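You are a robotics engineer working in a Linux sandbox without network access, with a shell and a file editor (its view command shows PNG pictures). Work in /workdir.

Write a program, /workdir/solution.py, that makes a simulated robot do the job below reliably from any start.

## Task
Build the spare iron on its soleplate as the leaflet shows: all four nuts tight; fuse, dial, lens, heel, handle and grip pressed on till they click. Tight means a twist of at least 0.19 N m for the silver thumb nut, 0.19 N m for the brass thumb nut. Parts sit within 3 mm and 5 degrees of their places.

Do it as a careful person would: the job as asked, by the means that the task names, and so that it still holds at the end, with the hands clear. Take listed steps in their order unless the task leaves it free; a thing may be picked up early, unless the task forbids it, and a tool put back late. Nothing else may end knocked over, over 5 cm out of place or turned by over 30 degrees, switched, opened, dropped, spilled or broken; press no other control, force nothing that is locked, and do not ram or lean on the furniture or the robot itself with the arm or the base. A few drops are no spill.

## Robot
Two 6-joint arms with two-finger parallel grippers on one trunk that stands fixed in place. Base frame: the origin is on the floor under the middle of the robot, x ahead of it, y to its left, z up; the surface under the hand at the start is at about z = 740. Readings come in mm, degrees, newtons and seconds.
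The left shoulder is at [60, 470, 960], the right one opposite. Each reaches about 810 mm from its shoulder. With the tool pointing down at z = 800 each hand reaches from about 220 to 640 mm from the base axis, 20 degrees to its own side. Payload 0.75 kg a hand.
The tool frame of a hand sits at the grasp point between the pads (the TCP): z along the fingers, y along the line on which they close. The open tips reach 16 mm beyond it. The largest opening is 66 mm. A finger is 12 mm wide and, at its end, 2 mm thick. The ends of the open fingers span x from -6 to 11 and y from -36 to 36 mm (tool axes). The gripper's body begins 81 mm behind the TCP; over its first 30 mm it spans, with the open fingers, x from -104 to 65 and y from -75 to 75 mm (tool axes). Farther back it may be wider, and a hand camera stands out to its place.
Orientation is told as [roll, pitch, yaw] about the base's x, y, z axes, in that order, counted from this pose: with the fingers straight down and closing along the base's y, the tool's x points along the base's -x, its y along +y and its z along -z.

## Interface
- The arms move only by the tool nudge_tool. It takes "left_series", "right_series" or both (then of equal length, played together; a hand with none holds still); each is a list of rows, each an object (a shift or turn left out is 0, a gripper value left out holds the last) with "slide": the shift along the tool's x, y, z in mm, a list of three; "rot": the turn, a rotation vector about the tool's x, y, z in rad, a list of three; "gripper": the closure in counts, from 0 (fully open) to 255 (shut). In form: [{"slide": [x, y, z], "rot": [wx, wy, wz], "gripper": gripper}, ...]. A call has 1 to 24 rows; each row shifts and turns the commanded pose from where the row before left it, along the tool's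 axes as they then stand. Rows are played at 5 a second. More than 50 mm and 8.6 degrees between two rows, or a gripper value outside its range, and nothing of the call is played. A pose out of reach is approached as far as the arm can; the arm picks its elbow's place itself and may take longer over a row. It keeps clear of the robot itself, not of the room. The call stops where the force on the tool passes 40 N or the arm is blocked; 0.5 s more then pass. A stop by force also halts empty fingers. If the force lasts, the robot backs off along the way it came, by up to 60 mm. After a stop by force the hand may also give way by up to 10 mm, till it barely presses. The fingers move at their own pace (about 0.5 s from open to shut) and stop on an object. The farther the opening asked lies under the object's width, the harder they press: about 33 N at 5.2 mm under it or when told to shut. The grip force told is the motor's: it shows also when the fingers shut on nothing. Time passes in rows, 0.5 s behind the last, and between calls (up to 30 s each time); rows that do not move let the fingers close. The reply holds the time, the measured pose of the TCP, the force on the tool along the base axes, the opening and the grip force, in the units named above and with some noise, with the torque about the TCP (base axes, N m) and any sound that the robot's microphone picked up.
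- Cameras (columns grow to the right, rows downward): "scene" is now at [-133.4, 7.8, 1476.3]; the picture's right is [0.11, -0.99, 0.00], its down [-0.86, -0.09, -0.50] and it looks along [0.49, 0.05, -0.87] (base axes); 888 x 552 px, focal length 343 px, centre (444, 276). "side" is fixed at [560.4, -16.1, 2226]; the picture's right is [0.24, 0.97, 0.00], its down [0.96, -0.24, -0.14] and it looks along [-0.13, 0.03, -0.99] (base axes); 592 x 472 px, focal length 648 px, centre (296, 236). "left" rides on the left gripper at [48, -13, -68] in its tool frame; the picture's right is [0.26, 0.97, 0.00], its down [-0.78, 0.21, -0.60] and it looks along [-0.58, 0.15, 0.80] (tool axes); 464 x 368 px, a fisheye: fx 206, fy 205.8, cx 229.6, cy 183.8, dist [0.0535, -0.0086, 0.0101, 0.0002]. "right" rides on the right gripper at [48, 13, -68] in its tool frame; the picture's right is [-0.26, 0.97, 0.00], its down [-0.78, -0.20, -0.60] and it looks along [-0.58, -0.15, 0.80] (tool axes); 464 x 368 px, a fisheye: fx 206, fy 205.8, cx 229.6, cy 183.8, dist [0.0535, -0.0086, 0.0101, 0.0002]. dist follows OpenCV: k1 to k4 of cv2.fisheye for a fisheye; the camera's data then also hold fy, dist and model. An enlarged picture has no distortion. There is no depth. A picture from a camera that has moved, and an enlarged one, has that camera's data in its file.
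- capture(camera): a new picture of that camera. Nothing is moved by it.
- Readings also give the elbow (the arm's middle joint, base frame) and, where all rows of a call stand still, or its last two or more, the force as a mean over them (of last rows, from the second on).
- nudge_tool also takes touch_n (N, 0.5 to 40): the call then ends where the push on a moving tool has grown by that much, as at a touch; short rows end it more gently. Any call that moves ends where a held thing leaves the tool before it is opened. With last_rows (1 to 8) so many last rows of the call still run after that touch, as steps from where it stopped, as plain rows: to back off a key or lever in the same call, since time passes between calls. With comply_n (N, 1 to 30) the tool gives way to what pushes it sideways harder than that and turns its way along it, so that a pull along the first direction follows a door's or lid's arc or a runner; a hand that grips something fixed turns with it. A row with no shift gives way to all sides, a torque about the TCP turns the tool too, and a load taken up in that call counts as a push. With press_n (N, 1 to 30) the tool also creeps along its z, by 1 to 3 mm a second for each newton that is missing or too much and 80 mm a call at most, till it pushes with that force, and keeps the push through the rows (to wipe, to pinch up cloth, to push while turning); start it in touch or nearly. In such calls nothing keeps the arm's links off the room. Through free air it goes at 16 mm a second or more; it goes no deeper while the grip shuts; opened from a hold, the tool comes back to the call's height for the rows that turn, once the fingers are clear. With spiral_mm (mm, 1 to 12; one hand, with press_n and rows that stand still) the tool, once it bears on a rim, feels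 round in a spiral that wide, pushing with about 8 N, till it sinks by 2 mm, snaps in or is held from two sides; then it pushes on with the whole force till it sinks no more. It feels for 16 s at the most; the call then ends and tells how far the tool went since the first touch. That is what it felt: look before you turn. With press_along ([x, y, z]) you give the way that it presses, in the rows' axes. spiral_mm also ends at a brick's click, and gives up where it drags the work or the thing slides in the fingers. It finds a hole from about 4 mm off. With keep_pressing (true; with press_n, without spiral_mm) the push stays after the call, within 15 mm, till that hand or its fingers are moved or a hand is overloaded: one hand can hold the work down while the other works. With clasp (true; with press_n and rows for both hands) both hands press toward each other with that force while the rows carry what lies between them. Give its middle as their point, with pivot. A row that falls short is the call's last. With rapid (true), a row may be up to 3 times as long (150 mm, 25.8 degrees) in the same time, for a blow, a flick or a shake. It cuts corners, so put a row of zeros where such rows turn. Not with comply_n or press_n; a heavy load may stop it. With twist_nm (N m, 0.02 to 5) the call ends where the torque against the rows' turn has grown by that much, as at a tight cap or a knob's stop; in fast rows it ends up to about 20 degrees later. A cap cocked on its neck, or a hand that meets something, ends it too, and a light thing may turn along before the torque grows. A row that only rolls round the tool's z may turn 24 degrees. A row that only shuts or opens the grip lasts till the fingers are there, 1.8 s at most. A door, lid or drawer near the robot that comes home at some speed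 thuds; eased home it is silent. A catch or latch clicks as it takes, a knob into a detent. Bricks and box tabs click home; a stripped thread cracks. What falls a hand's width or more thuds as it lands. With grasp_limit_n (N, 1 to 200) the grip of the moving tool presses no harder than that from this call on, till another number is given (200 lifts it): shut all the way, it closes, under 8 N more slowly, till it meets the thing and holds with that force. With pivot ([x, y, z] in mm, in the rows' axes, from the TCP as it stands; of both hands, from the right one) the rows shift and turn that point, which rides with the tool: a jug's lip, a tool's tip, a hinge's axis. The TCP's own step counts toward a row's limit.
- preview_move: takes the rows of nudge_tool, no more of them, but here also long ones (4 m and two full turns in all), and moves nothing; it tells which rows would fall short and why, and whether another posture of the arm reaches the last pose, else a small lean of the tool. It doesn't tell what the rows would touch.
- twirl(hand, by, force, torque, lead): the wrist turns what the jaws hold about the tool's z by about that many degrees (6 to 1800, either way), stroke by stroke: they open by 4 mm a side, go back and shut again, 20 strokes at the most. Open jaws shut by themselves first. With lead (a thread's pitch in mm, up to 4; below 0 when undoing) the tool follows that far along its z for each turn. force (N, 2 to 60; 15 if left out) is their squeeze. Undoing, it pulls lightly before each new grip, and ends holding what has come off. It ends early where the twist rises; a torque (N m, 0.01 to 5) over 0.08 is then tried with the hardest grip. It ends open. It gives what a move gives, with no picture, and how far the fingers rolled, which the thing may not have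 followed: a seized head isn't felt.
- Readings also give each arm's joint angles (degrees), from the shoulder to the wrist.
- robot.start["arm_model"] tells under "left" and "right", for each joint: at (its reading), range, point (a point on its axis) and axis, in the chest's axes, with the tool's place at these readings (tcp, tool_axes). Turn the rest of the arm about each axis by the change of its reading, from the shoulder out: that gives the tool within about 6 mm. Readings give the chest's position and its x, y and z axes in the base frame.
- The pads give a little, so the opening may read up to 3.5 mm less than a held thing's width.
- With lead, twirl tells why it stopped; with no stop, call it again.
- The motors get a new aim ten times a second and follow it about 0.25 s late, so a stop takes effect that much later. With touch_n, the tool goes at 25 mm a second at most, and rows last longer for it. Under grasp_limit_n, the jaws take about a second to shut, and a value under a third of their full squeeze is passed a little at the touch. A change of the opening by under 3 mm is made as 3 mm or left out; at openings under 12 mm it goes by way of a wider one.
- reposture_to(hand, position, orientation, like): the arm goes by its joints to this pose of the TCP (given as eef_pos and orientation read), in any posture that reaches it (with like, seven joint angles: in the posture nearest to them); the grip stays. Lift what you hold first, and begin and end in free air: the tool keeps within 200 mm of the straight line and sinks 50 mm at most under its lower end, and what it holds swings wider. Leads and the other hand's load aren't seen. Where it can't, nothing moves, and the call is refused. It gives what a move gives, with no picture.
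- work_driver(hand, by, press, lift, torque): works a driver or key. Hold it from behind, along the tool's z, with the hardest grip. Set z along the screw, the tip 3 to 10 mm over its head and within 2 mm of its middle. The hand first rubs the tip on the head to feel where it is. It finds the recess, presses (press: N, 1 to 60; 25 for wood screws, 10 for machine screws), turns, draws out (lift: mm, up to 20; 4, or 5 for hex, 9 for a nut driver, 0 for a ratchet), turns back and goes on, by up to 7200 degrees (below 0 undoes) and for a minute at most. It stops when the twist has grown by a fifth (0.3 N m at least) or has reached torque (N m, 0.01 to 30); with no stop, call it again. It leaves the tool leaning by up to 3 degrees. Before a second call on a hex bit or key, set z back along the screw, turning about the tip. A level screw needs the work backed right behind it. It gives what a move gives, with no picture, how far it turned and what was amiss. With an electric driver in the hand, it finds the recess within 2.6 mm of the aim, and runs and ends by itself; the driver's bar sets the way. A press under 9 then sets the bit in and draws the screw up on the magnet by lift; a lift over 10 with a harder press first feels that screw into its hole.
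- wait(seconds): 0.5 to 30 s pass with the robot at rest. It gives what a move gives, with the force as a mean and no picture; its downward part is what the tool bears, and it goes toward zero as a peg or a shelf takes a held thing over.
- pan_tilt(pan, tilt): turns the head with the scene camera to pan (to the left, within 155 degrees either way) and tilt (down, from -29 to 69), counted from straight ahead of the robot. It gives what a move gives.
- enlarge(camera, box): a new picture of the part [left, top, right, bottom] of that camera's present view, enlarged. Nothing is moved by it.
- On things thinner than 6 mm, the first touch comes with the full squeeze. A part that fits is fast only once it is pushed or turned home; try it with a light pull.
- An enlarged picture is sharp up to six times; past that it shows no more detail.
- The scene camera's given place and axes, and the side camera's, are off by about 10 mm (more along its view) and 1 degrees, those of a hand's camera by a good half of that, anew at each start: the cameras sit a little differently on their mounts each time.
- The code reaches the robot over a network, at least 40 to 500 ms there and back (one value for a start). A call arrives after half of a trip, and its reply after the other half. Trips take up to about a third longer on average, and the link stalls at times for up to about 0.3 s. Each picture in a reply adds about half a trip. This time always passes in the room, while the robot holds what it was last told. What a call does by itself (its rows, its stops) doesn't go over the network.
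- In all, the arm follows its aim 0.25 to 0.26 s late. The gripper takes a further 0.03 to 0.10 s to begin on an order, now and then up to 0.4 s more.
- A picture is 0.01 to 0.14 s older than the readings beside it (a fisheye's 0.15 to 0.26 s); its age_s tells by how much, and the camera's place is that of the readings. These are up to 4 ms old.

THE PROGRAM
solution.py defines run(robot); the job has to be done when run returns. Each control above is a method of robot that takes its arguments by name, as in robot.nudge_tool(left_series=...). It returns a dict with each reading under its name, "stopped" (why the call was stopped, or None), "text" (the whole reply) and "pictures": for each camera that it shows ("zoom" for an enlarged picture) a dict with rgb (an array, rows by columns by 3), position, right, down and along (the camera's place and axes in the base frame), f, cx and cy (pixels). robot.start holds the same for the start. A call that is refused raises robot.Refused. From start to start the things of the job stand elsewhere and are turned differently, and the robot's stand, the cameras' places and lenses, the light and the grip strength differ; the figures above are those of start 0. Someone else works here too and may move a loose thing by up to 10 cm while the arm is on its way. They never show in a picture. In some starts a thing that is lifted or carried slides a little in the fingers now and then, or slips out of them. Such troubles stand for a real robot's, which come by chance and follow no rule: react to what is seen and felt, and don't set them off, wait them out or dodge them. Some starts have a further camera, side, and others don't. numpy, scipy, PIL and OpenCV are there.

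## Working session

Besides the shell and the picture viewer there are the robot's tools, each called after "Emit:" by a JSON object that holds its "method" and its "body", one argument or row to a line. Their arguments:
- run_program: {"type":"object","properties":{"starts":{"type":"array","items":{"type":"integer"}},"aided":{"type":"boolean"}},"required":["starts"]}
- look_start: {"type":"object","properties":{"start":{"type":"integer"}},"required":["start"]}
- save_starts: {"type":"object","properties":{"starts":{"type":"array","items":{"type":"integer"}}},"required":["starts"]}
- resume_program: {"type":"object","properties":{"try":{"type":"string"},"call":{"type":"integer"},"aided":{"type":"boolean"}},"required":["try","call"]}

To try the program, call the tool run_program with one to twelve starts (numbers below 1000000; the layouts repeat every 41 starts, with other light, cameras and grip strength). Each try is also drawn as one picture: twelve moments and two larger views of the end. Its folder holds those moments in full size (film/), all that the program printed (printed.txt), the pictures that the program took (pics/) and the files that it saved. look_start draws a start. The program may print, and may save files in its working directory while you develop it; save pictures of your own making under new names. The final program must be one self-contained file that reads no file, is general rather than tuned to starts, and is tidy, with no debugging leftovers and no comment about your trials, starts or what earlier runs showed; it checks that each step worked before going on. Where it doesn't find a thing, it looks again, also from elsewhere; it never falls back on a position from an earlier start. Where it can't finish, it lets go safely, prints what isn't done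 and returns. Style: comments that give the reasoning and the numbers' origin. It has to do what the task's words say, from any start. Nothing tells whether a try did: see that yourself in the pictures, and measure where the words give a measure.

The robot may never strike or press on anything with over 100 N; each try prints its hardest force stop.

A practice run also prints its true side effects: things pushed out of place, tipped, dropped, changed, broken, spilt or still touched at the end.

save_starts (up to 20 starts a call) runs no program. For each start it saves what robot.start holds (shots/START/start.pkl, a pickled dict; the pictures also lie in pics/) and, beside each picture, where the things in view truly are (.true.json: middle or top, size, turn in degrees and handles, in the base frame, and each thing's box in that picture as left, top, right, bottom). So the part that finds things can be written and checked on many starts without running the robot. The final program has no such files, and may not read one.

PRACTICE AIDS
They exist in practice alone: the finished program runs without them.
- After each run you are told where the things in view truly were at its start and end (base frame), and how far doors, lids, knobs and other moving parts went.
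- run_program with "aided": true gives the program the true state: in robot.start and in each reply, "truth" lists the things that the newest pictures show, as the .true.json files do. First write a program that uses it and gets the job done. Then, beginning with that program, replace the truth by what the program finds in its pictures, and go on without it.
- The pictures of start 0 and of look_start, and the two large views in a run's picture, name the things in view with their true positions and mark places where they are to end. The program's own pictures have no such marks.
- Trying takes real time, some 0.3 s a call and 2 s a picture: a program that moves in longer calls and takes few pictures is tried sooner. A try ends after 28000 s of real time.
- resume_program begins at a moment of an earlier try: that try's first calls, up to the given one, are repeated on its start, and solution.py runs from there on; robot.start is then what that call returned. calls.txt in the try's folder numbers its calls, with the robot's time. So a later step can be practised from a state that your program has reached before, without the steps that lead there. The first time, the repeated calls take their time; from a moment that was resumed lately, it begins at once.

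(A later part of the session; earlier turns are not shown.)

View /workdir/pics/ab3.png

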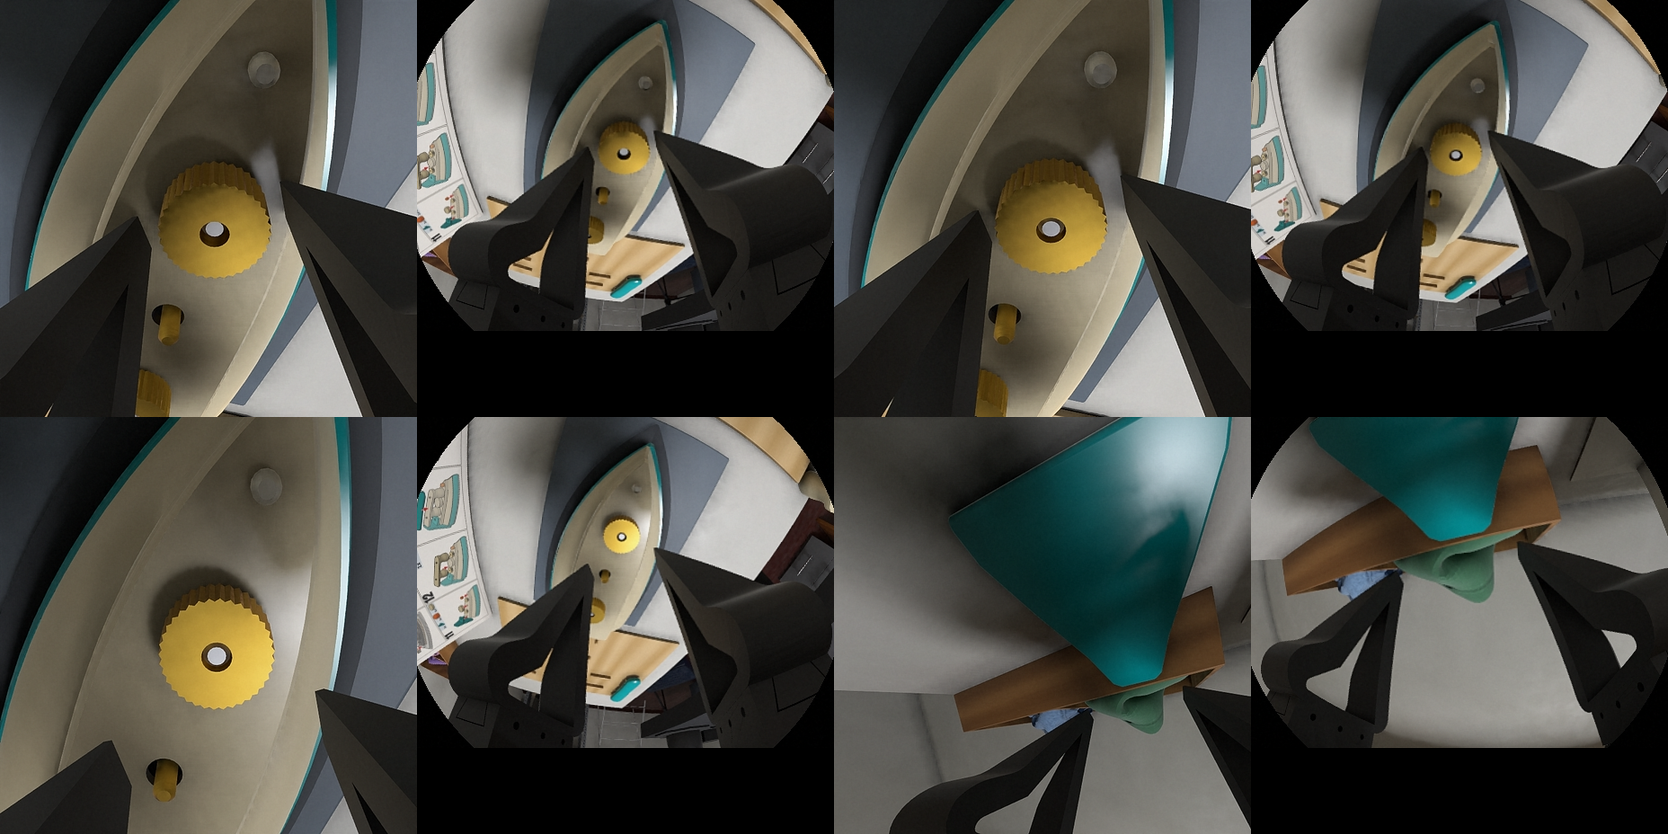

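```bash
cd /workdir; cat dev/plans.py dev/e15.py dev/note.py dev/common.py; cat src/50_room.py; cat build.py; grep -n -E "route|grasp|width|TROUBLE|examine heel" runs/031_start11/printed.txt runs/031_start52/printed.txt runs/031_start134/printed.txt | cut -c1-260
```

```text
LIMIT=420
def heel_only(job):
    step=[s for s in job.steps if s.name=='heel'][0]; trouble=None
    for _ in range(12):
        try:
            if trouble: job.recover(step,trouble)
            trouble=None
            job.fetch(step); print('heel in hold',step.kind.grasps.index(job.grasp),'t',job.active.reply['clock']); job.let_go(); return
        except Trouble as e:
            note('TROUBLE',step,e); trouble=e
    print('heel FAILED')
PLANS={None:[heel_only]}
import fcntl,traceback,resource,contextlib
@contextlib.contextmanager
def slot(n=3):
    f=open('/tmp/slot%d.lock'%(os.getpid()%n),'w'); fcntl.flock(f,fcntl.LOCK_EX)
    try: yield
    finally: f.close()
_find=Search.find
def find_locked(s,kinds):
    NOTE['s']=NOTE.get('s',0)+1
    if kinds and (NOTE['s']>1): dump('s%03d'%NOTE['s'],[s.view],kinds=[k.name for k in kinds])
    n=len(s.scene.parts)
    with slot(): left=_find(s,kinds)
    if kinds and NOTE['s']>1: note('search','s%03d'%NOTE['s'],*['%s %.2f/%.2f at %s up %s'%(p.name,p.found.support,p.fill,p.middle().round(),p.T[2,:3].round(1)) for p in s.scene.parts[n:]])
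    return left
Search.find=find_locked
class Late(Exception): pass
_play=Arm.play; PLAY_LOG=open('play.txt','w') if START>=0 else None
def play_logged(s,aims,opening=None,**k):
    try: return _play(s,aims,opening,**k)
    finally:
        PLAY_LOG.write(' '.join(['%d %d %d'%(s.robot.robot.n,s.way,len(aims))]+['%.5f'%x for x in (*aims[-1],*s.q,*s.moving,s.load,*s.reply[s.side+'_force'],*s.reply[s.side+'_torque'],s.width)])+'\n'); PLAY_LOG.flush()
Arm.play=play_logged
def run(robot):
    robot=Spy(robot); job=Job(robot); job.robot=robot; NOTE['job']=job
    plan_=PLANS.get(START,PLANS.get(None)); t0=time.process_time(); res=[]
    _do=job.do; count={}
    def do(step):
        if not count:
            for f in plan_ or ():
                if callable(f): f(job)
        count[step.name]=count.get(step.name,0)+1
        if plan_ is not None and count[step.name]>plan_.count(step.name): return
        c0=job.arms[0].reply['clock']; c0=max(a.reply['clock'] for a in job.arms); note('STEP',step)
        try: _do(step); ok='ok'
        except Trouble as e:
            ok='FAIL'; note('FAILED',step,e)
            if plan_ is None: raise
            job.recover(step,e)
        finally: res.append('%s:%s%.0f'%(step.name[:5],'' if step.done else 'FAIL',max(a.reply['clock'] for a in job.arms)-c0))
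    job.do=do
    _note=Spy.note
    def tick(r):
        _note(robot,r)
        if r.get('clock',0)>LIMIT and not NOTE.get('late'): NOTE['late']=1; raise Late()
    robot.note=tick
    for stage in (job.build,job.finish):
        try: stage()
        except (Trouble,robot.Refused,Late) as e: print('Stopped',repr(e)[:150]); note('STOP','',repr(e))
        except Exception as e: print('CRASH',repr(e)[:150]); note('CRASH','',traceback.format_exc())
    print(' '.join(res),'cpu %.0f mem %d'%(time.process_time()-t0,resource.getrusage(0).ru_maxrss/1024))
NOTE={'n':0,'job':None,'f':open('notes.txt','w') if 'start' in os.getcwd() else None}
def overlay(view,items,screens):
    k=200/np.percentile(view.rgb.max(2),97); img=np.clip(view.rgb*max(k,1),0,255).astype(np.uint8)
    for sh,T in items:
        E=Edges(view,sh,T,screens,500)
        for q in np.round(E.p).astype(int): img[q[1],q[0]]=(255,0,255)
    return img
def note(tag,who,*a):
    job=NOTE['job']; arm=job.active
    head='#%d t%.0f %s %s %s'%(job.robot.n,arm.reply['clock'] if arm else 0,arm.side[0] if arm else '-',tag,getattr(who,'name',who))
    if a and isinstance(a[0],Fit):
        f,views=a[0],a[1]; shape=a[2] if len(a)>2 else who.shape; NOTE['n']+=1
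        txt='[%d] sup %.2f n%d step %s %s'%(NOTE['n'],f.support,f.count,f.step[:3].round(1),np.degrees(f.step[3:]).round(1))
        img=overlay(views[0],[(shape,f.T)],[arm.blinds()] if arm else [])
        cv2.putText(img,'%d %s'%(NOTE['n'],tag),(4,14),0,.5,(255,0,0),1)
        os.makedirs('fits',exist_ok=True); cv2.imwrite('fits/%03d.jpg'%NOTE['n'],img[...,::-1],[1,92])
    else: txt=' '.join(('%.1f'%x if isinstance(x,(float,np.floating)) else str(np.round(x,1)) if isinstance(x,np.ndarray) else str(x)) for x in a)
    NOTE['f'].write(head+' '+txt+'\n'); NOTE['f'].flush()
def pack(v):
    d={k:x for k,x in v.__dict__.items() if k in('T','f','centre','dist','gains','q','size','seen')}; d['png']=cv2.imencode('.png',v.rgb)[1]; return d
def dump(name,views,**k):
    job=NOTE['job']; sc=job.scene; arm=job.active; os.makedirs('pk',exist_ok=True)
    k.update(views=[pack(v) for v in views],parts=[(p.name,p.T,p.fitted) for p in sc.parts],boards=sc.boards,leaflet=sc.leaflet,base=sc.head.base,
             tool=arm and arm.tool(),width=arm and arm.width,in_hand=job.in_hand,as_taken=job.as_taken,truth=job.robot.last)
    pickle.dump(k,open('pk/%s.pkl'%name,'wb'))
_note0=note
def note(tag,who,*a):
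    _note0(tag,who,*a)
    if tag in('hold','examine') and isinstance(a[0],Fit): dump('%03d'%NOTE['n'],a[1],tag=tag,name_=who.name,prior=who.T,doubt=who.doubt,found=a[0].T,fitted=who.fitted)
import os,pickle,time
np.set_printoptions(suppress=True,precision=2,linewidth=200)
START=int(os.getcwd().split('start')[-1]) if 'start' in os.getcwd() else -1
LOG=[]
def keep(tag,v,**k):
    ok,buf=cv2.imencode('.png',v.rgb)
    LOG.append(dict(tag=tag,png=buf,T=v.T.copy(),f=v.f,centre=v.centre,dist=v.dist,gains=v.gains,q=getattr(v,'q',None),**k))
def save():
    pickle.dump(LOG,open('log.pkl','wb'))
class Spy:
    def __init__(s,robot):
        s.r=robot; s.start=robot.start; s.Refused=robot.Refused; s.f=open('spy.txt','w'); s.n=0; s.truth={}; s.last=[]; s.note(robot.start)
    def note(s,r):
        t=r.get('truth')
        if t:
            s.last=t if isinstance(t,list) else t.get('things',[])
            for x in (t if isinstance(t,list) else t.get('things',[])): s.truth[(x['name'],tuple(x['centre']))]=x
    def __getattr__(s,name):
        def call(**k):
            r=getattr(s.r,name)(**k); s.n+=1; s.note(r)
            s.f.write('#%d %s %s\n'%(s.n,name,{a:(len(b) if a.endswith('series') else b) for a,b in k.items()}))
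            if name not in('capture','enlarge'): s.f.write('   '+' | '.join(l for l in r['text'].splitlines() if not l.startswith(('chest','head pan')) and not any(w in l for w in('_elbow','_orientation','_eef_pos')))[:900]+'\n')
            s.f.flush(); return r
        return call


# ---------------------------------------------------------------------------------------------------------------------
# Keeping clear of things
# ---------------------------------------------------------------------------------------------------------------------

def near_and_far(shape):
    """A finger's points: close-set near its tip, sparse behind."""
    near, far = shape.cloud(2.0), shape.cloud(7.0)
    return near[near[:, 2] > -10], far[far[:, 2] <= -10]


FINGER_POINTS = [near_and_far(shape) for shape in FINGERS]
# The rail, the camera, the housing opposite it, the motor and the wrist, from the task's figures and from pictures.
BODY_POINTS = np.vstack([shape.cloud(14.0) for shape in (
    box(-19, 19, -75, 75, -99, -72), box(35, 66, -28, 28, -92, -58), box(-104, -45, -23, 23, -135, -83),
    box(-45, 35, -30, 30, -140, -95), box(-38, 38, -35, 35, -235, -140))])


class Room:
    """A map of how high things stand on the table, in cells of 1 mm."""
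    LOW, SIZE = np.array([-720, -330]), np.array([1440, 820])

    def __init__(self, items, ground=None):
        if ground is None:
            self.heights = np.full(self.SIZE, -1, np.float32)  # no place to put things, beyond the table's edges
            (left, right), (front, back) = self.cells(np.reshape(TABLE, (2, 2)).T)
            self.heights[left:right, front:back] = 0
        else:
            self.heights = ground.heights.copy()
        for shape, T in items:
            points = apply(T, shape.cloud(1.5 if shape.radius < 150 else 4.0))
            cells = np.array(self.cells(points))
            low, high = cells.min(1), cells.max(1) + 1
            layer = np.full(high - low + 8, -1, np.float32)
            np.maximum.at(layer, tuple(cells - low[:, None] + 4), points[:, 2])
            layer = cv2.morphologyEx(layer, cv2.MORPH_CLOSE, np.ones((3, 3) if shape.radius < 150 else (7, 7), np.uint8))
            area = self.heights[low[0]:high[0], low[1]:high[1]]
            np.maximum(area, layer[4:-4, 4:-4], out=area)
        self.grown, self.shrunk = {}, {}

    def cells(self, points):
        return tuple(np.clip(np.rint(points[..., k] - self.LOW[k]).astype(np.intp), 0, self.SIZE[k] - 1) for k in (0, 1))

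    def top(self, points, margin):
        """The greatest height within so many mm of each point."""
        if margin not in self.grown:
            form = cv2.MORPH_ELLIPSE if margin < 7 else cv2.MORPH_RECT
            self.grown[margin] = cv2.dilate(self.heights, cv2.getStructuringElement(form, (2 * margin + 1,) * 2))
        return self.grown[margin][self.cells(points)]

    def bottom(self, points, margin):
        """The least height within so many mm of each point."""
        if margin not in self.shrunk:
            self.shrunk[margin] = cv2.erode(self.heights, np.ones((2 * margin + 1,) * 2, np.uint8))
        return self.shrunk[margin][self.cells(points)]

    def is_flat(self, points, margin):
        return self.top(points, margin).max() - self.bottom(points, margin).min() < 0.5

    def gap(self, poses, points, margin):
        """For each pose, how far the lowest of the points stays above whatever is within the margin of it."""
        W = np.swapaxes(poses[..., :3, :3].astype(np.float32) @ points.T.astype(np.float32), -1, -2) + poses[..., None, :3, 3]
        return (W[..., 2] - self.top(W, margin)).min(-1)

    def hand_gap(self, poses, width, margin=2):
        """The same for the hand. Parts behind the fingertips are less well known and get more room."""
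        gaps = [self.gap(poses, BODY_POINTS, max(margin, 8)) - 5]
        for (near, far), way in zip(FINGER_POINTS, (1, -1)):
            out = np.array([0, way * width / 2, 0])
            gaps += [self.gap(poses, near + out, margin), self.gap(poses, far + out, max(margin, 3)) - 2]
        return np.min(gaps, 0)


def raised(q, rise):
    """The joint angles with the hand lifted so many mm by the shoulder, on an arc that is always within reach."""
    q, angle = q.copy(), rise / np.maximum(wrist_radius(q), 250)
    q[..., 1] -= angle
    q[..., 4] += angle * np.cos(q[..., 3])
    return np.clip(q, *JOINT_RANGE.T)


def way_to(arm, goal, room, load, opening):
    """Joint angles on the way to a goal, over whatever is between. A load (its points, in the tool's axes) is carried
    no higher than it has to be, so that it would not fall far."""
    way = np.linspace(arm.q, goal, len(arm.timed([arm.q, goal], 50)) + 1)  # about 10 mm apart
    apart = 10 * abs(np.subtract.outer(*[np.arange(len(way))] * 2))
    clearance, slope = (35, 0.6) if load is None else (23 + arm.load, 1.0)
    for attempt in range(5):
        poses = arm.tool(way)
        gaps, tips = room.hand_gap(poses, opening, 8), poses[:, :3, 3]
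        if load is not None:
            gaps = np.minimum(gaps, room.gap(poses, load, 8))
        if not attempt:  # near its ends the way may come as close to things as the ends themselves do
            wanted = np.minimum(gaps[0] + 0.4 * apart[0], gaps[-1] + 0.4 * apart[-1]).clip(max=clearance)
        rises = (wanted - gaps).clip(0 if attempt or load is None else -150)
        way = raised(way, (tips[:, 2] + rises - slope * apart).max(1) - tips[:, 2])
    return [arm.q, *way, goal]


def travel(arm, goal, room, load=None, opening=None):
    """Goes by the joints to the goal's angles. With a heavy part, the shoulder can't keep up with more than 85 mm a second."""
    speed = 230 if load is None else 85 if arm.load > 5 else 140
    stopped = arm.follow(arm.timed(way_to(arm, goal, room, load, arm.width if opening is None else opening), speed), opening)
    if stopped and "force" in stopped:
        raise Trouble(f"the arm was stopped on its way ({stopped})")
    if stopped or arm.adrift or abs(arm.q - goal).max() > rad(1.8):
        arm.regain_command()
        if arm.follow(arm.timed(way_to(arm, goal, room, load, arm.width), 75)):
            raise Trouble("the arm does not get to where it is sent")


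def stances(arm, point, distance, leans=(0, 15, 30, 42), above=rad(12)):
    """Tool poses from which the camera sees a point at a distance, just past the fingertips, and their joint angles."""
    sight = apply(arm.mount @ rot_x(above), (0, 0, distance))
    poses = np.array([pointing((0, 0, 0), rad(heading), rad(lean), rad(roll)) for lean in leans
                      for heading in range(0, 360, 15) for roll in ((0, 90, 180, 270) if lean else (0,))])
    poses[:, :3, 3] = point - poses[:, :3, :3] @ sight
    q = arm.joints(poses)
    within = joint_room(q) > 0
    return poses[within], q[within]
import sys,glob,os
# build.py [upto] [tail files]: concatenates src/* (+ dev tails) into solution.py
upto=sys.argv[1] if len(sys.argv)>1 else '99'
s=''.join(open(f).read() for f in sorted(glob.glob('/workdir/src/*.py')) if os.path.basename(f)[:2]<=upto)
for f in sys.argv[2:]: s+='\n\n'+open(f).read()
compile(s,'solution.py','exec'); open('/workdir/solution.py','w').write(s); print(len(s.splitlines()),'lines')
```

```bash
cd /workdir; cat src/20_models.py src/25_parts.py; cat src/60_survey.py
```

```text
# ---------------------------------------------------------------------------------------------------------------------
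# The bench, the parts and the hand. Sizes were measured by fitting these shapes to enlarged pictures.
# ---------------------------------------------------------------------------------------------------------------------

# A paint is its chroma (see chroma()), how far that may stray, and its darkest and brightest grey level.
BLACK = (0.0, 0.0, 0.15, 0, 75)
STEEL = (0.0, 0.0, 0.07, 25, 255)
WOOD = (0.18, -0.28, 0.07, 35, 255)
SLATE = (-0.085, 0.125, 0.05, 20, 170)
GRAPHITE = (-0.03, 0.06, 0.07, 0, 130)
CHARCOAL = (-0.01, 0.08, 0.12, 0, 90)
WHITE = (0.0, 0.0, 0.13, 35, 255)
SILVER = (-0.01, 0.02, 0.13, 30, 255)
CREAM = (0.055, -0.135, 0.1, 35, 255)
BROWN = (0.45, -0.4, 0.13, 20, 255)
BRASS = (0.33, -0.72, 0.2, 25, 255)
ORANGE = (0.9, -0.55, 0.25, 25, 255)
RED = (1.5, -0.05, 0.35, 15, 255)
BLUE = (-0.3, 0.85, 0.3, 10, 255)
TEAL = (-1.05, 0.03, 0.35, 10, 255)

# The bench's axes: the origin lies on the table under the jig's middle, x points to the iron's nose, z up.
TABLE_Z = 740.0
BOARD_TOP, SOLE_TOP = 8.0, 25.8
STUDS = (-50.0, 30.0)
STUD_TOP = 84.2
STUD = [(3.9, SOLE_TOP), (3.9, 48.8), (2.85, 50.3), (2.85, 82.7), (1.75, STUD_TOP)]
PIN = [(2.35, SOLE_TOP), (2.35, 33.2), (1.35, 35.2)]
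# The boards' and the jig's edges are rounded, and seem to lie 0.4 mm inside them.
JIG = (prism(rectangle(-128.5, 126.8, -79.55, 79.55), 0.7, 13.5).painted(SLATE)
       + prism(hull(-112.9, 120.8, (59.3, 64.3, 59.15, 39.55, 1.3)), 13.5, 19.1).painted(GRAPHITE))
SOLE = (prism(hull(-99.9, 98.1, (47.3, 51.25, 47.25, 31.7, 1.3)), 19.1, 19.8)
        + prism(hull(-94.3, 88.5, (41.8, 45.55, 41.85, 27.75, 0.7)), 19.8, SOLE_TOP)
        + lathe(STUD, STUDS[0], 0, 12) + lathe(STUD, STUDS[1], 0, 12)
        + lathe(PIN, -82, -18, 8) + lathe(PIN, -82, 18, 8)).painted(STEEL)
BOARDS = (box(-455.4, -156.1, -184.9, 144.8, 0.7, 7.65).painted(WOOD), box(154.3, 453.6, -184.9, 144.8, 0.7, 7.65).painted(WOOD))
STAND = JIG + SOLE
BENCH = STAND + BOARDS[0] + BOARDS[1]
# What stands on the boards: rails for the grip and the plates, and the heel's post; pegs for the spacers and the heel.
RAILS = [box(x - 4, x + 4, y - half, y + half, 8, 16) for x in (-390.7, -325.3)
         for y, half in ((-155.5, 16), (-78.5, 23.5), (9, 23.5), (96, 23.5))]
RACKS = sum(RAILS[1:], RAILS[0]).painted(WOOD), box(403.5, 429.5, 72, 107, 8, 56.2).painted(WOOD)
HEEL_POST = np.array([419.2, 89.4, 56.2])
PEGS = peg(2.7, 8, 16, -250.5, -35) + peg(2.7, 8, 16, -190.5, -35), peg(3.5, 56.2, 63, *HEEL_POST[:2])
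TABLE = (-600, 600, -232, 313)
# Behind the table's free part stand trays of cloths, and between them an A3 leaflet leans back by 30 degrees.
TRAYS = box(-700, 700, 313, 345, 0, 70) + box(-700, 700, 345, 480, 0, 150)
LEAFLET = (box(-210, 210, 0, 297, -3, 0) + mark(rectangle(-202, 202, 9, 262), 0)).moved(shift(0, 0, 2) @ rot_x(rad(60))).painted(WHITE)

TIP = np.array([3.5, 0.0, 16.0])  # the middle of the fingertips' edges, in the tool's axes
OPEN = 66.0


def finger(way):
    """The finger on one side of the shut hand: a tapered blade, the roll on the camera's side and the slide's block."""
    def span(inner, outer):
        return sorted((way * inner, way * outer))

    blade = loft(*(ring(rectangle(-1.7 - 0.355 * back, 8.4 + 0.19 * back, *span(0.1 * back, thick)), TIP[2] - back)
                   for back, thick in ((71.7, 25), (51, 22.7), (26, 12), (0, 1.1))), crease=60)
    roll = prism(circle(9.6, 16.8, 50.1, 16), *span(6.3, 25)).moved(rot_x(rad(-90)))
    return (blade + roll + prism(rectangle(-18.7, 18.7, *span(6.8, 25)), -76, -55.7)).painted(BLACK)


FINGERS = finger(1), finger(-1)


def fingers(width):
    return FINGERS[0].moved(shift(0, width / 2, 0)) + FINGERS[1].moved(shift(0, -width / 2, 0))


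def boat(rear, tip, half_width):
    return hull(rear, tip, np.array([0.922, 1, 0.921, 0.615, 0.02]) * half_width)


def plate(thickness):
    holes = (STUDS[0], 0), (STUDS[1], 0)
    return (prism(hull(-67, 69.8, (27.9, 28.3, 27.2, 20.3, 1.2)), 0, thickness)
            + rims(4.6, thickness, *holes) + rims(4.6, 0, *holes, facing=-1))


def bored(radius, height, bore):
    return lathe([(radius, 0), (radius, height)]) + rims(bore, height, (0, 0)) + rims(bore, 0, (0, 0), facing=-1)


def arch(x, half_width, height):
    """A section of the grip: half of a superellipse."""
    a = np.linspace(0, math.pi, 13)
    return np.column_stack([x + 0 * a, half_width * np.sign(np.cos(a)) * abs(np.cos(a)) ** 0.7, height * abs(np.sin(a)) ** 0.7])


# The outline that the handle's bar and the grip share, as x, half width and the grip's height.
BAR = np.array([(-103.1, 12, 10.2), (-99.2, 17.1, 12), (-60, 17.5, 12), (-40, 16.3, 12), (-22.7, 15.4, 12), (10, 16.4, 12),
                (34.8, 16.4, 12), (43.4, 12.1, 10.1), (49, 4, 5.7)])
POCKET = rectangle(-26.5, 6.5, -19.3, 19.3), rectangle(-23.5, 3.5, -16.6, 16.6)
RIDGE = hull(-99.7, 82.9, (25, 26, 25.8, 24.1, 17.2, 0.5))
LEG = [(18.7, 0), (18.2, 13), (16.2, 20), (14.5, 28), (15.5, 42.6)]
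SCREWS = rims(2.8, 9.4, (-7, -9), (-7, 0), (-7, 9)).moved(rot_y(rad(90)))
SHAPES = {
    "element": plate(4).painted(BROWN),
    "insulator": plate(4).painted(WHITE),
    "pressure plate": (plate(8) + loft(ring(POCKET[0], 8), ring(POCKET[0], 13.6), ring(POCKET[1], 13.6),
                                       ring(POCKET[1], 8), tube=True)).painted(CHARCOAL),
    "silver nut": bored(12.35, 11, 4.3).painted(SILVER),
    "terminal block": ((box(-9, 9, -24, 24, 0, 14) + rims(3, 14, (0, -18), (0, 18))
                        + rims(3, 0, (0, -18), (0, 18), facing=-1)).painted(WHITE)
                       + (peg(2, 14, 19.7, 0, -6, 0.8) + peg(2, 14, 19.7, 0, 6, 0.8)
                          + SCREWS + SCREWS.moved(rot_z(math.pi))).painted(BRASS)),
    "thermostat": (box(-12.8, 12.8, -15.9, 15.9, 0, 15.8).painted(BLUE) + prism(circle(5.4, n=12), 15.8, 18).painted(SILVER)
                   + peg(3, 18, 41).painted(BRASS)),
    "spacer": bored(8, 17, 3.5).painted(WHITE),
    "fuse": (box(-6.85, 6.85, -11.85, 11.85, 0.1, 13.9) + rims(2.5, 0, (0, -6), (0, 6), facing=-1)).painted(RED),
    "skirt": loft(ring(boat(-101.5, 100, 52.2), 0), ring(boat(-101.1, 100.3, 51.7), 12.5), ring(boat(-99.7, 95.9, 50.45), 25),
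                  ring(boat(-95.7, 89.1, 46.45), 25), ring(boat(-95.4, 89.8, 46.6), 0), tube=True).painted(TEAL),
    "hood": (loft(ring(boat(-100.7, 95.7, 50), 0), ring(boat(-100, 90.4, 45.2), 8), ring(boat(-99.8, 87, 37), 12.4),
                  ring(boat(-99.6, 82.8, 26), 13.2), crease=50) + prism(RIDGE, 13.2, 29)
             + rims(3.55, 29, (STUDS[0], 0), (STUDS[1], 0)) + rims(4.65, 29, (-10, 0))
             + peg(4, 29, 38, -85.1) + peg(2.5, 29, 35.5, 62.3)).painted(CREAM),
    "brass nut": bored(12.35, 11, 3.3).painted(BRASS),
    "heel": (prism(mirrored([(-47.5, 45.1), (-35.2, 46.7), (15.5, 27.3), (43.3, 20.8), (49.6, 14.7)]), 20, 26.6)
             .moved(rot_y(rad(-90))) + box(-20, 11, -18, 18, 0, 9) + rims(4.5, 9, (0, 0))
             + rims(4.5, 0, (0, 0), facing=-1)).painted(TEAL),
    "lens": (lathe([(7, 0), (7, 8), (5.6, 11.9), (3.2, 13)], n=20, crease=50) + rims(3, 0, (0, 0), facing=-1)).painted(ORANGE),
    "dial": (lathe([(19.7, 0), (19.7, 12)], n=32) + rims(2, 12, (10.8, 0)) + rims(3.4, 0, (0, 0), facing=-1)
             + rims(1.1, 12, (0, -10.8), (-9.4, 0), (-12.2, 0), (-2.9, 10.8), (0, 10.8), (2.9, 10.8))).painted(CREAM),
    "handle": (prism(mirrored(BAR[:, :2]), 42.6, 50.2) + lathe(LEG, STUDS[0], 0, 16, crease=50) + lathe(LEG, STUDS[1], 0, 16, crease=50)
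               + peg(2.9, 50.2, 55.4, -66.1) + peg(2.9, 50.2, 55.4, 18.9)).painted(CREAM),
    "grip": loft(*(arch(*section) for section in BAR), crease=50).painted(TEAL),
}
# Holes, pins and dots (a pose whose z faces out, and a radius) by which to tell poses whose outlines are alike.
SPOTS = {"fuse": [(shift(0, y, 0) @ rot_x(math.pi), 2.5) for y in (-6, 6)],
         "terminal block": [(shift(0, y, 15), 2.5) for y in (-6, 6)],
         "lens": [(rot_x(math.pi), 3)],
         "grip": [(shift(x, 0, 0) @ rot_x(math.pi), 3.3) for x in (-66.1, 18.9)],
         "dial": [(shift(x, y, 12), 1.1) for x, y in ((0, -10.8), (-9.4, 0), (-12.2, 0), (-2.9, 10.8), (0, 10.8), (2.9, 10.8))]}


# ---------------------------------------------------------------------------------------------------------------------
# Finding the parts
# ---------------------------------------------------------------------------------------------------------------------

def plan_view(views, low, high, scale=1.7):
    """Joins views taken from one place into a picture that looks straight down, at scale pixels to a mm of table."""
    eye = views[0].T[:3, 3]
    xs, ys = np.arange(low[0], high[0], 1 / scale), np.arange(high[1], low[1], -1 / scale)
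    rgb, seen = np.zeros((len(ys), len(xs), 3), np.uint8), np.zeros((len(ys), len(xs)), bool)
    for top in range(0, len(ys), 100):
        X, Y = np.meshgrid(xs, ys[top:top + 100])
        # The views differ only in what they crop and enlarge. They fade out toward their borders, hiding the seams.
        P = apply(inv(views[0].T), np.dstack([X, Y, 0 * X]))
        total, weights = 0, 1e-6
        for view in views:
            p = view.pixels(P).astype(np.float32)
            fade = np.clip(np.minimum(p, view.size - 1 - p).min(2, keepdims=True) / 40, 0, 1)
            total, weights = total + fade * cv2.remap(view.rgb, p, None, cv2.INTER_CUBIC), weights + fade
        rgb[top:top + 100], seen[top:top + 100] = np.rint(total / weights), weights[..., 0] > 0.1
    joined = View({"rgb": rgb, "position": eye, "right": (1, 0, 0), "down": (0, -1, 0), "along": (0, 0, -1), "f": scale * eye[2],
                   "cx": (eye[0] - xs[0]) * scale + 0.5, "cy": (ys[0] - eye[1]) * scale + 0.5}, views[0].gains)
    joined.seen = seen
    return joined


def spot_evidence(views, kind, T, screens):
    """Adds up how much darker than their surroundings a part's spots are. Each that is not counts against."""
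    evidence = 0.0
    for view, (spot, radius) in itertools.product(views, kind.spots):
        S = T @ spot
        if S[:3, 2] @ unit(view.T[:3, 3] - S[:3, 3]) > 0.2 and not screened(view, apply(inv(view.T), [S[:3, 3]]), screens)[0]:
            inner, outer = (view.colours(view.project(apply(S, ring(circle(r, n=12), 0)))[None])[0]
                            for r in (0.55 * radius, 1.3 * radius + 1))
            inner, outer = np.percentile(inner, 25, axis=0), np.median(outer, 0)  # light may fall into one side of a hole
            evidence += np.clip(((outer - inner) / (outer + 15)).max(), 0, 0.4) / 0.2 - 1
    return evidence


def tell_apart(views, kind, found, screens, loyalty=0.0):
    """Chooses by the part's spots between a fitted pose and its doubles. Where no spot shows, loyalty speaks for the
    pose as it was, and after that most parts stand upright."""
    fits = []
    for double in sorted(kind.doubles, key=lambda D: -spot_evidence(views, kind, found.T @ D, screens))[:4]:
        other = fit(views, kind.shape, found.T @ double, doubt(1.5, 3), screens, (4, 3))
        other.evidence = spot_evidence(views, kind, other.T, screens)
        liking = 0.5 * (other.T[2, 2] > 0.7) + loyalty * np.allclose(double, np.eye(4))
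        fits.append((0.3 * other.merit + other.evidence + liking, other))
    return max(fits, key=lambda pair: pair[0])[1] if fits else found


def along_sight(point, eye, spread):
    """The covariance of a pose that is uncertain along the line of sight."""
    sight = np.append(spread * unit(eye - point), np.zeros(3))
    return np.outer(sight, sight)


class Part:
    """A part at pose T, as seen from a place. Near an edge of the ground it may be tilted, and higher or lower along
    the line of sight."""

    def __init__(self, kind, T, ground, eye):
        self.kind, self.name, self.shape, self.T = kind, kind.name, kind.shape, T
        self.doubt = doubt((2.5, 2.5, 0.7), (2, 2, 6))
        if not ground.is_flat(self.points(), 8):
            self.doubt = doubt((2.5, 2.5, 1), 7) + along_sight(self.middle(), eye, 4)
        self.fitted = False  # whether it is on its guides
        self.glimpsed = False  # whether some view has shown it fairly well
        self.examined = False  # whether a hand's camera has made sure of it
        self.studied = False  # whether it is known on which side its holes are

    def points(self):
        return apply(self.T, self.shape.points)

    def middle(self):
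        return apply(self.T, self.shape.middle)


class Trial:
    """Fits parts to a view without knowing how they lie."""
    SURE, LIKELY = 0.55, 0.36  # shares of a part's edges; chance fits reach about 0.3

    def __init__(self, view, scene, screens):
        self.view, self.scene, self.screens = view, scene, list(screens)

    def seated(self, shape, T):
        """Slides a pose along the line of sight, from where that meets the ground, till the part no longer sinks into it."""
        points, ground, middle = apply(T, shape.cloud(shape.radius // 12 + 2)), self.scene.ground, apply(T, shape.middle)
        ray = (middle - self.view.T[:3, 3]) / (middle - self.view.T[:3, 3])[2]
        sight = middle + np.outer(np.arange(130, -1, -2) - middle[2], ray)
        rise = max(sight[np.argmax(sight[:, 2] <= ground.bottom(sight, 6)), 2] - middle[2], -points[:, 2].min())
        for _ in range(24):
            moved = points + ray * rise
            sunk = (ground.bottom(moved, 2) - moved[:, 2]).max()
            if sunk < 0.3:
                break
            rise += min(sunk, 4)
        return shift(ray * rise) @ T

    def tipped(self, shape, T):
        """Lets a part that is seated on uneven ground tip, till it is held up from under its middle."""
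        cloud, ray = shape.cloud(shape.radius // 12 + 2), apply(T, shape.middle) - self.view.T[:3, 3]
        for stride in np.geomspace(rad(6), rad(1), 16):
            points = apply(T, cloud)
            sunk, middle = self.scene.ground.bottom(points, 2) - points[:, 2], points.mean(0)
            held = np.average(points - middle, 0, np.exp((sunk - sunk.max()) / (0.3 * stride * shape.radius)))
            T = (shift(ray / ray[2] * np.clip(sunk.max(), -6, 6))
                 @ turn(np.cross(held, UP) * stride / max(np.hypot(*held[:2]), 0.2 * shape.radius), middle) @ T)
        return T

    def poses_at(self, kind, at, tilt):
        """Poses worth trying at a point: each way to lie at each heading, or upright and tilted to eight sides."""
        shape = kind.shape
        leans = [turn(rad(angle) * np.array([math.cos(a), math.sin(a), 0])) for a in np.arange(8) * math.pi / 4
                 for angle in ((14,) if shape.radius > 25 else (20, 38))] if tilt else [np.eye(4)]
        for rest in kind.rests[:1] if tilt else kind.rests:
            spun = (kind.round or len(kind.doubles) > 4) and abs(rest[2, 2]) > 0.99
            stride = (10 if shape.radius > 40 else 15) * (2 if tilt else 1)
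            for heading, lean in itertools.product([0] if spun else range(0, 360, stride), leans):
< truncated lines 258-263 >
...f, at):
        return np.linalg.norm(at - self.view.T[:3, 3])

    def best_of(self, shape, poses):
        """Slides each pose's outline over the view, and fits the eight that lie best."""
        view, tried = self.view, []
        for T in poses:
            edges, middle = Edges(view, shape, T, self.screens[:1], 140), apply(T, shape.middle)
            per_mm = view.f[0] / (middle - view.T[:3, 3]).dot(view.T[:3, 2])
            large = shape.radius * per_mm > 60
            if len(edges) > 15:
                for score, slid in edges.best_shifts((0.6 * shape.radius + 6) * per_mm, *((3.0, 2) if large else (1.5, 1)), keep=2):
                    tried.append((score, large, shift(view.on_level(view.project(middle) + slid, middle[2]) - middle) @ T))
        fits = [fit([view], shape, self.seated(shape, T) if self.scene.buried(shape, T) else T, doubt((4, 4, 1), 8), self.screens,
                    (9, 5, 3) if large else (4, 3)) for _, large, T in sorted(tried, key=lambda entry: -entry[0])[:8]]
        for found in fits:
            found.merit += 0.4 * (found.T[2, 2] > 0.7)  # most parts stand upright
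        return max((found for found in fits if found.count > 15 and not self.scene.buried(shape, found.T)),
                   key=lambda candidate: candidate.merit, default=Fit(np.eye(4)))

    def try_at(self, kind, at, thorough=False):
        """The best fit of a kind of part near a point. A small part on uneven ground is also tried tilted."""
        view, shape = self.view, kind.shape
        best = self.best_of(shape, self.poses_at(kind, at, False))
        uneven = not self.scene.ground.is_flat(apply(best.T, shape.points), 3)
        if uneven and (thorough or best.support > self.LIKELY and shape.radius < 25):
            best = max(best, self.best_of(shape, self.poses_at(kind, at, True)), key=lambda candidate: candidate.merit)
        if uneven and thorough and best.support < self.SURE:
            poses = self.poses_at(kind, apply(best.T, shape.middle) if best.support > 0.25 else at, False)
            best = max(best, self.best_of(shape, (self.tipped(shape, T) for T in poses)), key=lambda candidate: candidate.merit)
        if best.support > self.LIKELY and shape.radius > 40:  # it may have locked onto the wrong edge of a thin wall
            found = locate([view], shape, self.seated(shape, best.T), doubt((2, 2, 1), 2), self.screens, 3, 0.8)
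            best = max(best, found, key=lambda candidate: candidate.support)
        return tell_apart([view], kind, best, self.screens) if best.support > self.LIKELY else best


class Search(Trial):
    """Looks for parts in a plan view: their outlines are tried where their paint stands out from the ground."""
    SHRINK = 2

    def __init__(self, view, scene, blinds=()):
        super().__init__(view, scene, [*blinds, *scene.screens()])
        self.per_mm = view.f[0] / view.T[2, 3] / self.SHRINK
        self.colours = np.ascontiguousarray(view.smooth[::self.SHRINK, ::self.SHRINK])
        top, jig, wood, self.taken = np.zeros((4, *self.colours.shape[:2]), np.float32)
        self.cover(top, box(*TABLE, -1, 0), np.eye(4), 1, 0)
        top = cv2.erode(top * view.seen[::self.SHRINK, ::self.SHRINK], np.ones((7, 7)))
        self.cover(jig, STAND, np.eye(4), 1)
        for shape, T in zip(BOARDS + RACKS, scene.boards * 2):
            self.cover(wood, shape, T, 1, 0)
        for shape, T in [(LEAFLET, scene.leaflet), *((part.shape, part.T) for part in scene.loose()), *blinds]:
            self.cover(self.taken, shape, T, 1, 8 if shape is LEAFLET else 2)
        # The edges of the furniture and of known parts must not speak for another part.
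        view.novel = cv2.erode(view.seen.astype(np.float32), np.ones((9, 9)))
        view.novel *= cv2.resize(1 - 0.8 * cv2.erode(self.taken, np.ones((5, 5))), view.size.tolist())
        built = [(part.shape, part.T) for part in scene.parts if part.fitted]
        for shape, T in (*zip(BOARDS + RACKS + PEGS, scene.boards * 3), (STAND, np.eye(4)), (box(*TABLE, -25, 0), np.eye(4)), *built):
            for p in Edges(view, shape, T, built, 3000).p:
                cv2.circle(view.novel, np.rint(p).astype(int), 3, 0.3, -1)
        # On a board, whatever is not wood stands out. On the bare table it takes a tint, a lighter grey, or sharp
        # edges that run in several directions, unlike those of a shadow.
        grey, tint = self.colours.mean(2), np.linalg.norm(chroma(self.colours), axis=2)
        bare = top * (1 - jig) * (1 - wood) * (1 - self.taken) * (tint < 0.06) + 1e-4
        size = (int(45 * self.per_mm),) * 2
        lighter = grey * cv2.blur(bare, size) / cv2.blur((grey + 1) * bare, size) - 1
        self.odd = np.maximum.reduce([tint / 0.05 - 1, lighter / 0.08 - 1, self.corners(grey)]).clip(0, 1)
        self.odd = np.where(wood > 0, 1 - self.like(WOOD, 0.5), self.odd) * (1 - 0.6 * jig)
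        # A part that was dropped may lie on the iron, even on something of its own colour.
        for shape, T in built:
            covered = np.zeros_like(top)
            self.cover(covered, shape, T, 1, 0)
            self.odd = np.where(covered > 0, 1 - 0.65 * self.like(shape.paints[0], 0.7), self.odd)
        self.odd *= top * (1 - self.taken)

    def corners(self, grey):
        """From 0 to 0.7, how strongly edges that stand out from the picture's grain run in several directions."""
        detail = np.log(grey + 20) - np.log(cv2.GaussianBlur(grey, (0, 0), 1.5) + 20)
        gx, gy = (cv2.Sobel(detail, cv2.CV_32F, dx, 1 - dx, scale=0.125) for dx in (1, 0))
        power = gx * gx + gy * gy + 1e-12
        grain = cv2.medianBlur((np.sqrt(power) * 5000).clip(0, 255).astype(np.uint8), 51) / np.float32(5000)
        strength = (np.sqrt(power) / (0.003 + 2.5 * grain) - 1).clip(0, 1)
        strength *= (self.view.novel[::self.SHRINK, ::self.SHRINK] == 1) * (1 - self.taken)
        whole, c, s = (cv2.GaussianBlur(strength * a, (0, 0), 5 * self.per_mm)
                       for a in (1, (gx * gx - gy * gy) / power, 2 * gx * gy / power))
        return np.minimum(4 * (whole - np.hypot(c, s)), 0.7)

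    def like(self, paint, strict):
        return likeness(self.colours, (np.array(paint) * (1, 1, strict, 1, 1)).astype(np.float32))

    def cover(self, image, shape, T, value, grow=2):
        """Fills a shape's silhouette, and so many pixels round it, in one of the shrunk images."""
        corners = np.rint(self.view.project(apply(T, shape.triangles)) / self.SHRINK).clip(-3e4, 3e4).astype(np.int32)
        for triangle in corners:
            cv2.fillConvexPoly(image, triangle, value)
        cv2.polylines(image, list(corners), True, value, 2 * grow + 1)

    def leads(self, kind, count):
        """Points at which a part of this kind may lie, the likeliest first."""
        paint = kind.shape.paints[0]
        like = self.like(paint, 0.4 if paint[2] < 0.2 else 0.7) * self.odd
        radius = kind.shape.radius * self.per_mm
        score = cv2.GaussianBlur(like, (0, 0), 0.4 * radius) - 0.5 * cv2.blur(like, (int(4 * radius),) * 2)
        for _ in range(count):
            y, x = np.unravel_index(score.argmax(), score.shape)
            if score[y, x] < 0.03:
                return
            yield self.view.on_level(np.array([x, y], float) * self.SHRINK, 15)
            cv2.circle(score, (int(x), int(y)), int(min(radius + 9 * self.per_mm, 40 * self.per_mm)), -1, -1)

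    def filling(self, kind, T):
        """How much of a part's silhouette stands out from the ground, and is not taken by another part."""
        x, y = np.rint(self.view.project(apply(T, kind.shape.cloud(4.0))) / self.SHRINK).astype(int).T
        return self.odd[y.clip(0, len(self.odd) - 1), x.clip(0, self.odd.shape[1] - 1)].mean()

    def accept(self, kind, found):
        part = Part(kind, self.seated(kind.shape, found.T), self.scene.ground, self.view.T[:3, 3])
        part.glimpsed = found.support > self.SURE
        part.found = found; part.fill = self.filling(kind, found.T)  # DEV
        self.scene.parts.append(part)
        self.screens.append((part.shape, part.T))
        self.cover(self.odd, part.shape, part.T, 0)

    def find(self, kinds):
        """Looks for a part of each of the kinds, and returns the kinds of those that it did not find.

        Plain cases are settled first, beginning with large and colourful parts, for bits of which the others could be
        taken. That leaves fewer leads for the rest, which are then tried tilted too, and of those the best fits win.
        """
        left, fits = sorted(kinds, key=lambda kind: (kind.shape.paints[0, 2] < 0.2, -kind.shape.radius)), []
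        for thorough in (False, True):
            for kind in dict.fromkeys(left):
                for at in self.leads(kind, left.count(kind) + (4 if len(kinds) > 3 else 7)):
                    found = self.try_at(kind, at, thorough)
                    if found.support > self.SURE and self.filling(kind, found.T) > 0.3:
                        self.accept(kind, found)
                        left.remove(kind)
                        if kind not in left:
                            break
                    elif found.support > self.LIKELY and not self.scene.refuted(kind, found.T):
                        fits.append((kind, found))
        for kind, found in sorted(fits, key=lambda pair: -pair[1].support * min(self.filling(pair[0], pair[1].T), 0.5)):
            if kind in left and self.filling(kind, found.T) > 0.15:
                self.accept(kind, found)
                left.remove(kind)
        return left


class Scene:
    """What stands where on the table."""
    WHOLE = np.array([-610, -240]), np.array([610, 390])

    def __init__(self, head):
        self.head, self.parts, self.forgotten = head, [], []
        self.boards = [np.eye(4), np.eye(4)]
        self.bench = self.leaflet = self.ground = self.fixed = None
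        self.stand = STAND  # the jig with the soleplate, and the large parts that hide them once they are on

    def survey(self, kinds):
        """Brings the map up to date, and looks for one more part of each of the kinds. Returns those not found."""
        view, boards, eye = self.overview(*self.WHOLE), self.boards, self.head.wide.T
        self.place_furniture(view)
        unsure = []
        for part in self.loose():
            side = int(part.middle()[0] > 0)
            moves = self.boards[side] @ inv(boards[side]), self.head.wide.T @ inv(eye)  # with its board, or with the table
            supports = [fit([view], part.shape, move @ part.T, doubt(1, 2), self.screens(part), (4, 3)).support for move in moves]
            part.T = moves[np.argmax(supports)] @ part.T
            unsure += [part] * (max(supports) < 0.45)
        self.parts = [part for part in self.parts if part not in unsure]
        left = Search(view, self).find([*kinds, *(part.kind for part in unsure)])
        note("survey", "", [part.name for part in unsure], [kind.name for kind in left], *(six(T)[:2] for T in self.boards))
        for part in unsure:  # a part that can't be made out is taken to be where it was, till a hand has a look
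            if part.kind in left:
                left.remove(part.kind)
                self.parts.append(part)
        return left

    def place_furniture(self, view):
        """The jig and the boards are loose. Each is fitted to the picture, and then the camera to all of them."""
        for _ in range(3):
            jig, *boards = (locate([view], shape, T, doubt((8, 8, 0.01), (0.001, 0.001, 2)), self.screens(), 6, 0.6).T
                            for shape, T in zip((STAND, *BOARDS), (np.eye(4), *self.boards)))
            self.boards = [inv(jig) @ T for T in boards]
            self.bench = sum((shape.moved(T) for shape, T in zip(BOARDS, self.boards)), STAND)
            found = fit([view], self.bench, jig, doubt(4, 0.4), self.screens(), count=1500)
            view.T, self.head.wide.T = inv(found.T) @ view.T, inv(found.T) @ self.head.wide.T
        leaflets = [shift(0, 182, 0) @ rot_z(rad(heading)) for heading in range(-9, 10, 3)]
        for stray in ((30, 12, 0.1), (2, 2, 0.1)):  # its printed frame, 8 mm inside its edge, can be taken for that edge
            self.leaflet = max((locate([self.head.wide, view], LEAFLET, T, doubt(stray, (0.1, 0.1, 2)), tries=1, enough=0.6)
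                                for T in leaflets), key=lambda candidate: candidate.support).T
            leaflets = [self.leaflet @ shift(x, y, 0) for x in (-8, 0, 8) for y in (-5, 0, 5)]
        self.map_heights()

    def map_heights(self):
        """ground is what parts can lie on, and fixed is all that stays where it is."""
        self.ground = Room([(STAND, np.eye(4)), *zip(BOARDS + RACKS, self.boards * 2),
                            *((part.shape, part.T) for part in self.parts if part.fitted)])
        self.fixed = Room([(TRAYS, np.eye(4)), (LEAFLET, self.leaflet), *zip(PEGS, self.boards)], self.ground)

    def overview(self, low, high):
        """A plan view of a part of the table, from enlarged tiles of the head camera's picture."""
        wide, width = self.head.wide, 160  # 5.5 times enlarged
        grid = np.dstack(np.meshgrid(*np.linspace(low, high, 40).T, [0])).reshape(-1, 3)
        p = np.clip(wide.project(grid), 0, wide.size)
        tile = wide.size * width / wide.size[0]
        tiles = []
        for y in spread_over(p[:, 1], tile[1]):
            row = p[abs(p[:, 1] - y) < tile[1] / 2 + 3]
            tiles += [self.head.enlarge(np.array([x, y]), width) for x in spread_over(row[:, 0], tile[0])]
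        return plan_view(tiles, low, high)

    def loose(self):
        return [part for part in self.parts if not part.fitted]

    def forget(self, part):
        self.parts.remove(part)
        self.forgotten.append(part)

    def refuted(self, kind, T):
        """Whether such a part has already been sought there in vain."""
        return any(part.kind is kind and np.linalg.norm(part.middle() - apply(T, kind.shape.middle)) < 6 for part in self.forgotten)

    def buried(self, shape, T):
        """Whether so much of a part would be inside the ground that it can't be there."""
        points = apply(T, shape.cloud(shape.radius // 12 + 2))
        return (self.ground.bottom(points, 2) - points[:, 2] > 4).mean() > 0.3

    def room(self, *without):
        return Room([(part.shape, part.T) for part in self.parts if part not in without], self.fixed)

    def screens(self, without=None):
        return [(part.shape, part.T) for part in self.parts if part is not without] + list(zip(RACKS, self.boards))


def spread_over(values, width, overlap=6):
    """The middles of as few overlapping stretches of that width as cover the values."""
    low, high = values.min(), values.max()
    count = math.ceil((high - low - overlap) / (width - overlap))
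    return np.linspace(low + width / 2, high - width / 2, count) if count > 1 else [(low + high) / 2]
```

```bash
cd /workdir; for s in 11 52 134 48; do echo == $s; grep -E "route|grasp|width|TROUBLE|examine heel|hold heel" runs/031_start$s/notes.txt | cut -c1-200; done; python3 build.py 99 dev/common.py dev/note.py dev/plans.py dev/e15.py
```

```text
== 11
#32 t62 r route heel 23.8 1 106 [  -2.6 -167.2    9.2]
#36 t69 r examine heel [1] sup 0.76 n349 step [-0.4 -0.8  2.5] [1.6 0.6 1.2]
#46 t78 r grasp heel -1.8 [-0.1  0.  -1.8] 66.0 [  7.1  68.4  46.3 -56.9  11.1  61.5]
#47 t80 r width heel 62.6 60.1
#50 t82 r hold heel [2] sup 0.71 n239 step [ 0.6  1.2 -1.2] [-0.8 -0.4 -4.9]
#55 t90 r hold heel [3] sup 0.70 n433 step [ 0.1  0.3 -0. ] [-0.2  0.3 -0.2]
#61 t97 r route heel 2.8 0 55 False
#66 t108 l examine heel [4] sup 0.70 n454 step [ 2.8  2.  -0.6] [-0.3  0.   1.8]
#72 t115 l grasp heel -0.6 [ 0.1  0.3 -0.5] 28.6 [ -51.1   54.    81.6 -104.1   41.1   20.1]
#73 t116 l width heel 6.2 6.6
#76 t118 l hold heel [5] sup 0.57 n110 step [-0.3  0.2  0.3] [ 0.  -0.4 -0.5]
#81 t130 l hold heel [6] sup 0.67 n202 step [-0.  -0.4  0.1] [-0.6  0.7  0.8]
== 52
#32 t71 r route heel 23.8 1 106 [  -2.6 -167.2    9.2]
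#36 t79 r examine heel [1] sup 0.78 n350 step [-0.2  0.7  2.1] [1.5 1.2 1.5]
#47 t94 r grasp heel -1.5 [-0.  -0.6 -1.5] 66.0 [  7.   68.5  46.2 -57.3  10.6  62.4]
#48 t96 r width heel 62.6 60.1
#58 t117 r hold heel [2] sup 0.73 n228 step [ 0.6  0.2 -0.6] [ 0.1 -1.3 -5.4]
#63 t127 r hold heel [3] sup 0.66 n420 step [0.6 0.8 0.1] [-0.1 -0.7  0.2]
#70 t138 r route heel 2.8 0 55 False
#75 t149 l examine heel [4] sup 0.72 n441 step [-0.4  2.7 -0.5] [-0.3 -0.   1.3]
#80 t159 l grasp heel -2.5 [ 0.3 -0.5 -0.4] 28.6 [ -50.8   53.9   81.9 -103.6   41.7   19.7]
#81 t160 l width heel 6.1 6.6
#84 t163 l hold heel [5] sup 0.56 n118 step [-0.5 -0.1  0.6] [-0.4 -0.3 -0.5]
#88 t168 l hold heel [6] sup 0.61 n235 step [-0.3 -0.1  0.2] [-0.1  0.2  0.2]
== 134
#33 t67 r route heel 23.8 1 106 [  -2.6 -167.2    9.2]
#37 t75 r examine heel [1] sup 0.84 n367 step [1.3 0.8 1. ] [1.2 1.2 1.3]
#48 t87 r grasp heel -0.3 [ 1.  -0.9 -0.3] 66.0 [  6.9  68.5  45.4 -51.1  11.5  56. ]
#49 t89 r width heel 62.4 60.1
#59 t109 r hold heel [2] sup 0.68 n228 step [0.6 0.7 0.5] [ 0.4 -1.2 -5.8]
#64 t117 r hold heel [3] sup 0.66 n437 step [ 1.1  1.3 -0.4] [ 0.3 -0.7  0.1]
#70 t126 r route heel 2.8 0 55 False
#75 t136 l examine heel [4] sup 0.71 n437 step [ 0.6  2.7 -0.5] [-0.4  0.   1. ]
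#80 t145 l grasp heel 0.2 [-0.1  0.1 -1.1] 28.6 [ -50.6   53.9   81.7 -103.2   41.8   19.9]
#81 t146 l width heel 5.9 6.6
#84 t149 l hold heel [5] sup 0.52 n134 step [ 0.7 -0.3  0.2] [ 0.8  0.3 -0.1]
#88 t152 l hold heel [6] sup 0.59 n266 step [-0.3 -0.1  0.1] [-0.5 -0.  -0.1]
== 48
#36 t65 r route heel 21.4 1 102 [  -3.4 -165.     9.2]
#40 t73 r examine heel [1] sup 0.81 n347 step [ 0.9  0.9 -1.9] [-2.   0.   0.1]
#50 t83 r grasp heel -1.1 [ 0.9  0.1 -1.1] 66.0 [ 24.8  68.8  37.3   5.1  26.7 -10.4]
#51 t84 r width heel 61.5 60.1
#54 t87 r hold heel [2] sup 0.78 n208 step [ 0.3 -0.3 -0.2] [ 1.1 -0.5 -0.4]
#59 t94 r hold heel [3] sup 0.75 n365 step [ 0.  -0.1  0. ] [-0.7  0.1  0.2]
#64 t101 r route heel 2.0 0 44 False
#70 t114 l examine heel [4] sup 0.66 n474 step [ 1.9 -1.6 -0.6] [ 0.2 -0.4  0.2]
#77 t123 l grasp heel 0.1 [-0.1  0.6 -0.4] 28.6 [ -28.2   29.5  135.2 -109.    50.2 -106.4]
#78 t124 l width heel 6.1 6.6
#80 t126 l hold heel [5] sup 0.62 n233 step [ 0.6 -1.   0.2] [-0.2 -0.6 -0.1]
#85 t138 l hold heel [6] sup 0.65 n460 step [-0.2 -0.2 -0.2] [-0.4  0.4 -0.2]
2995 lines
```

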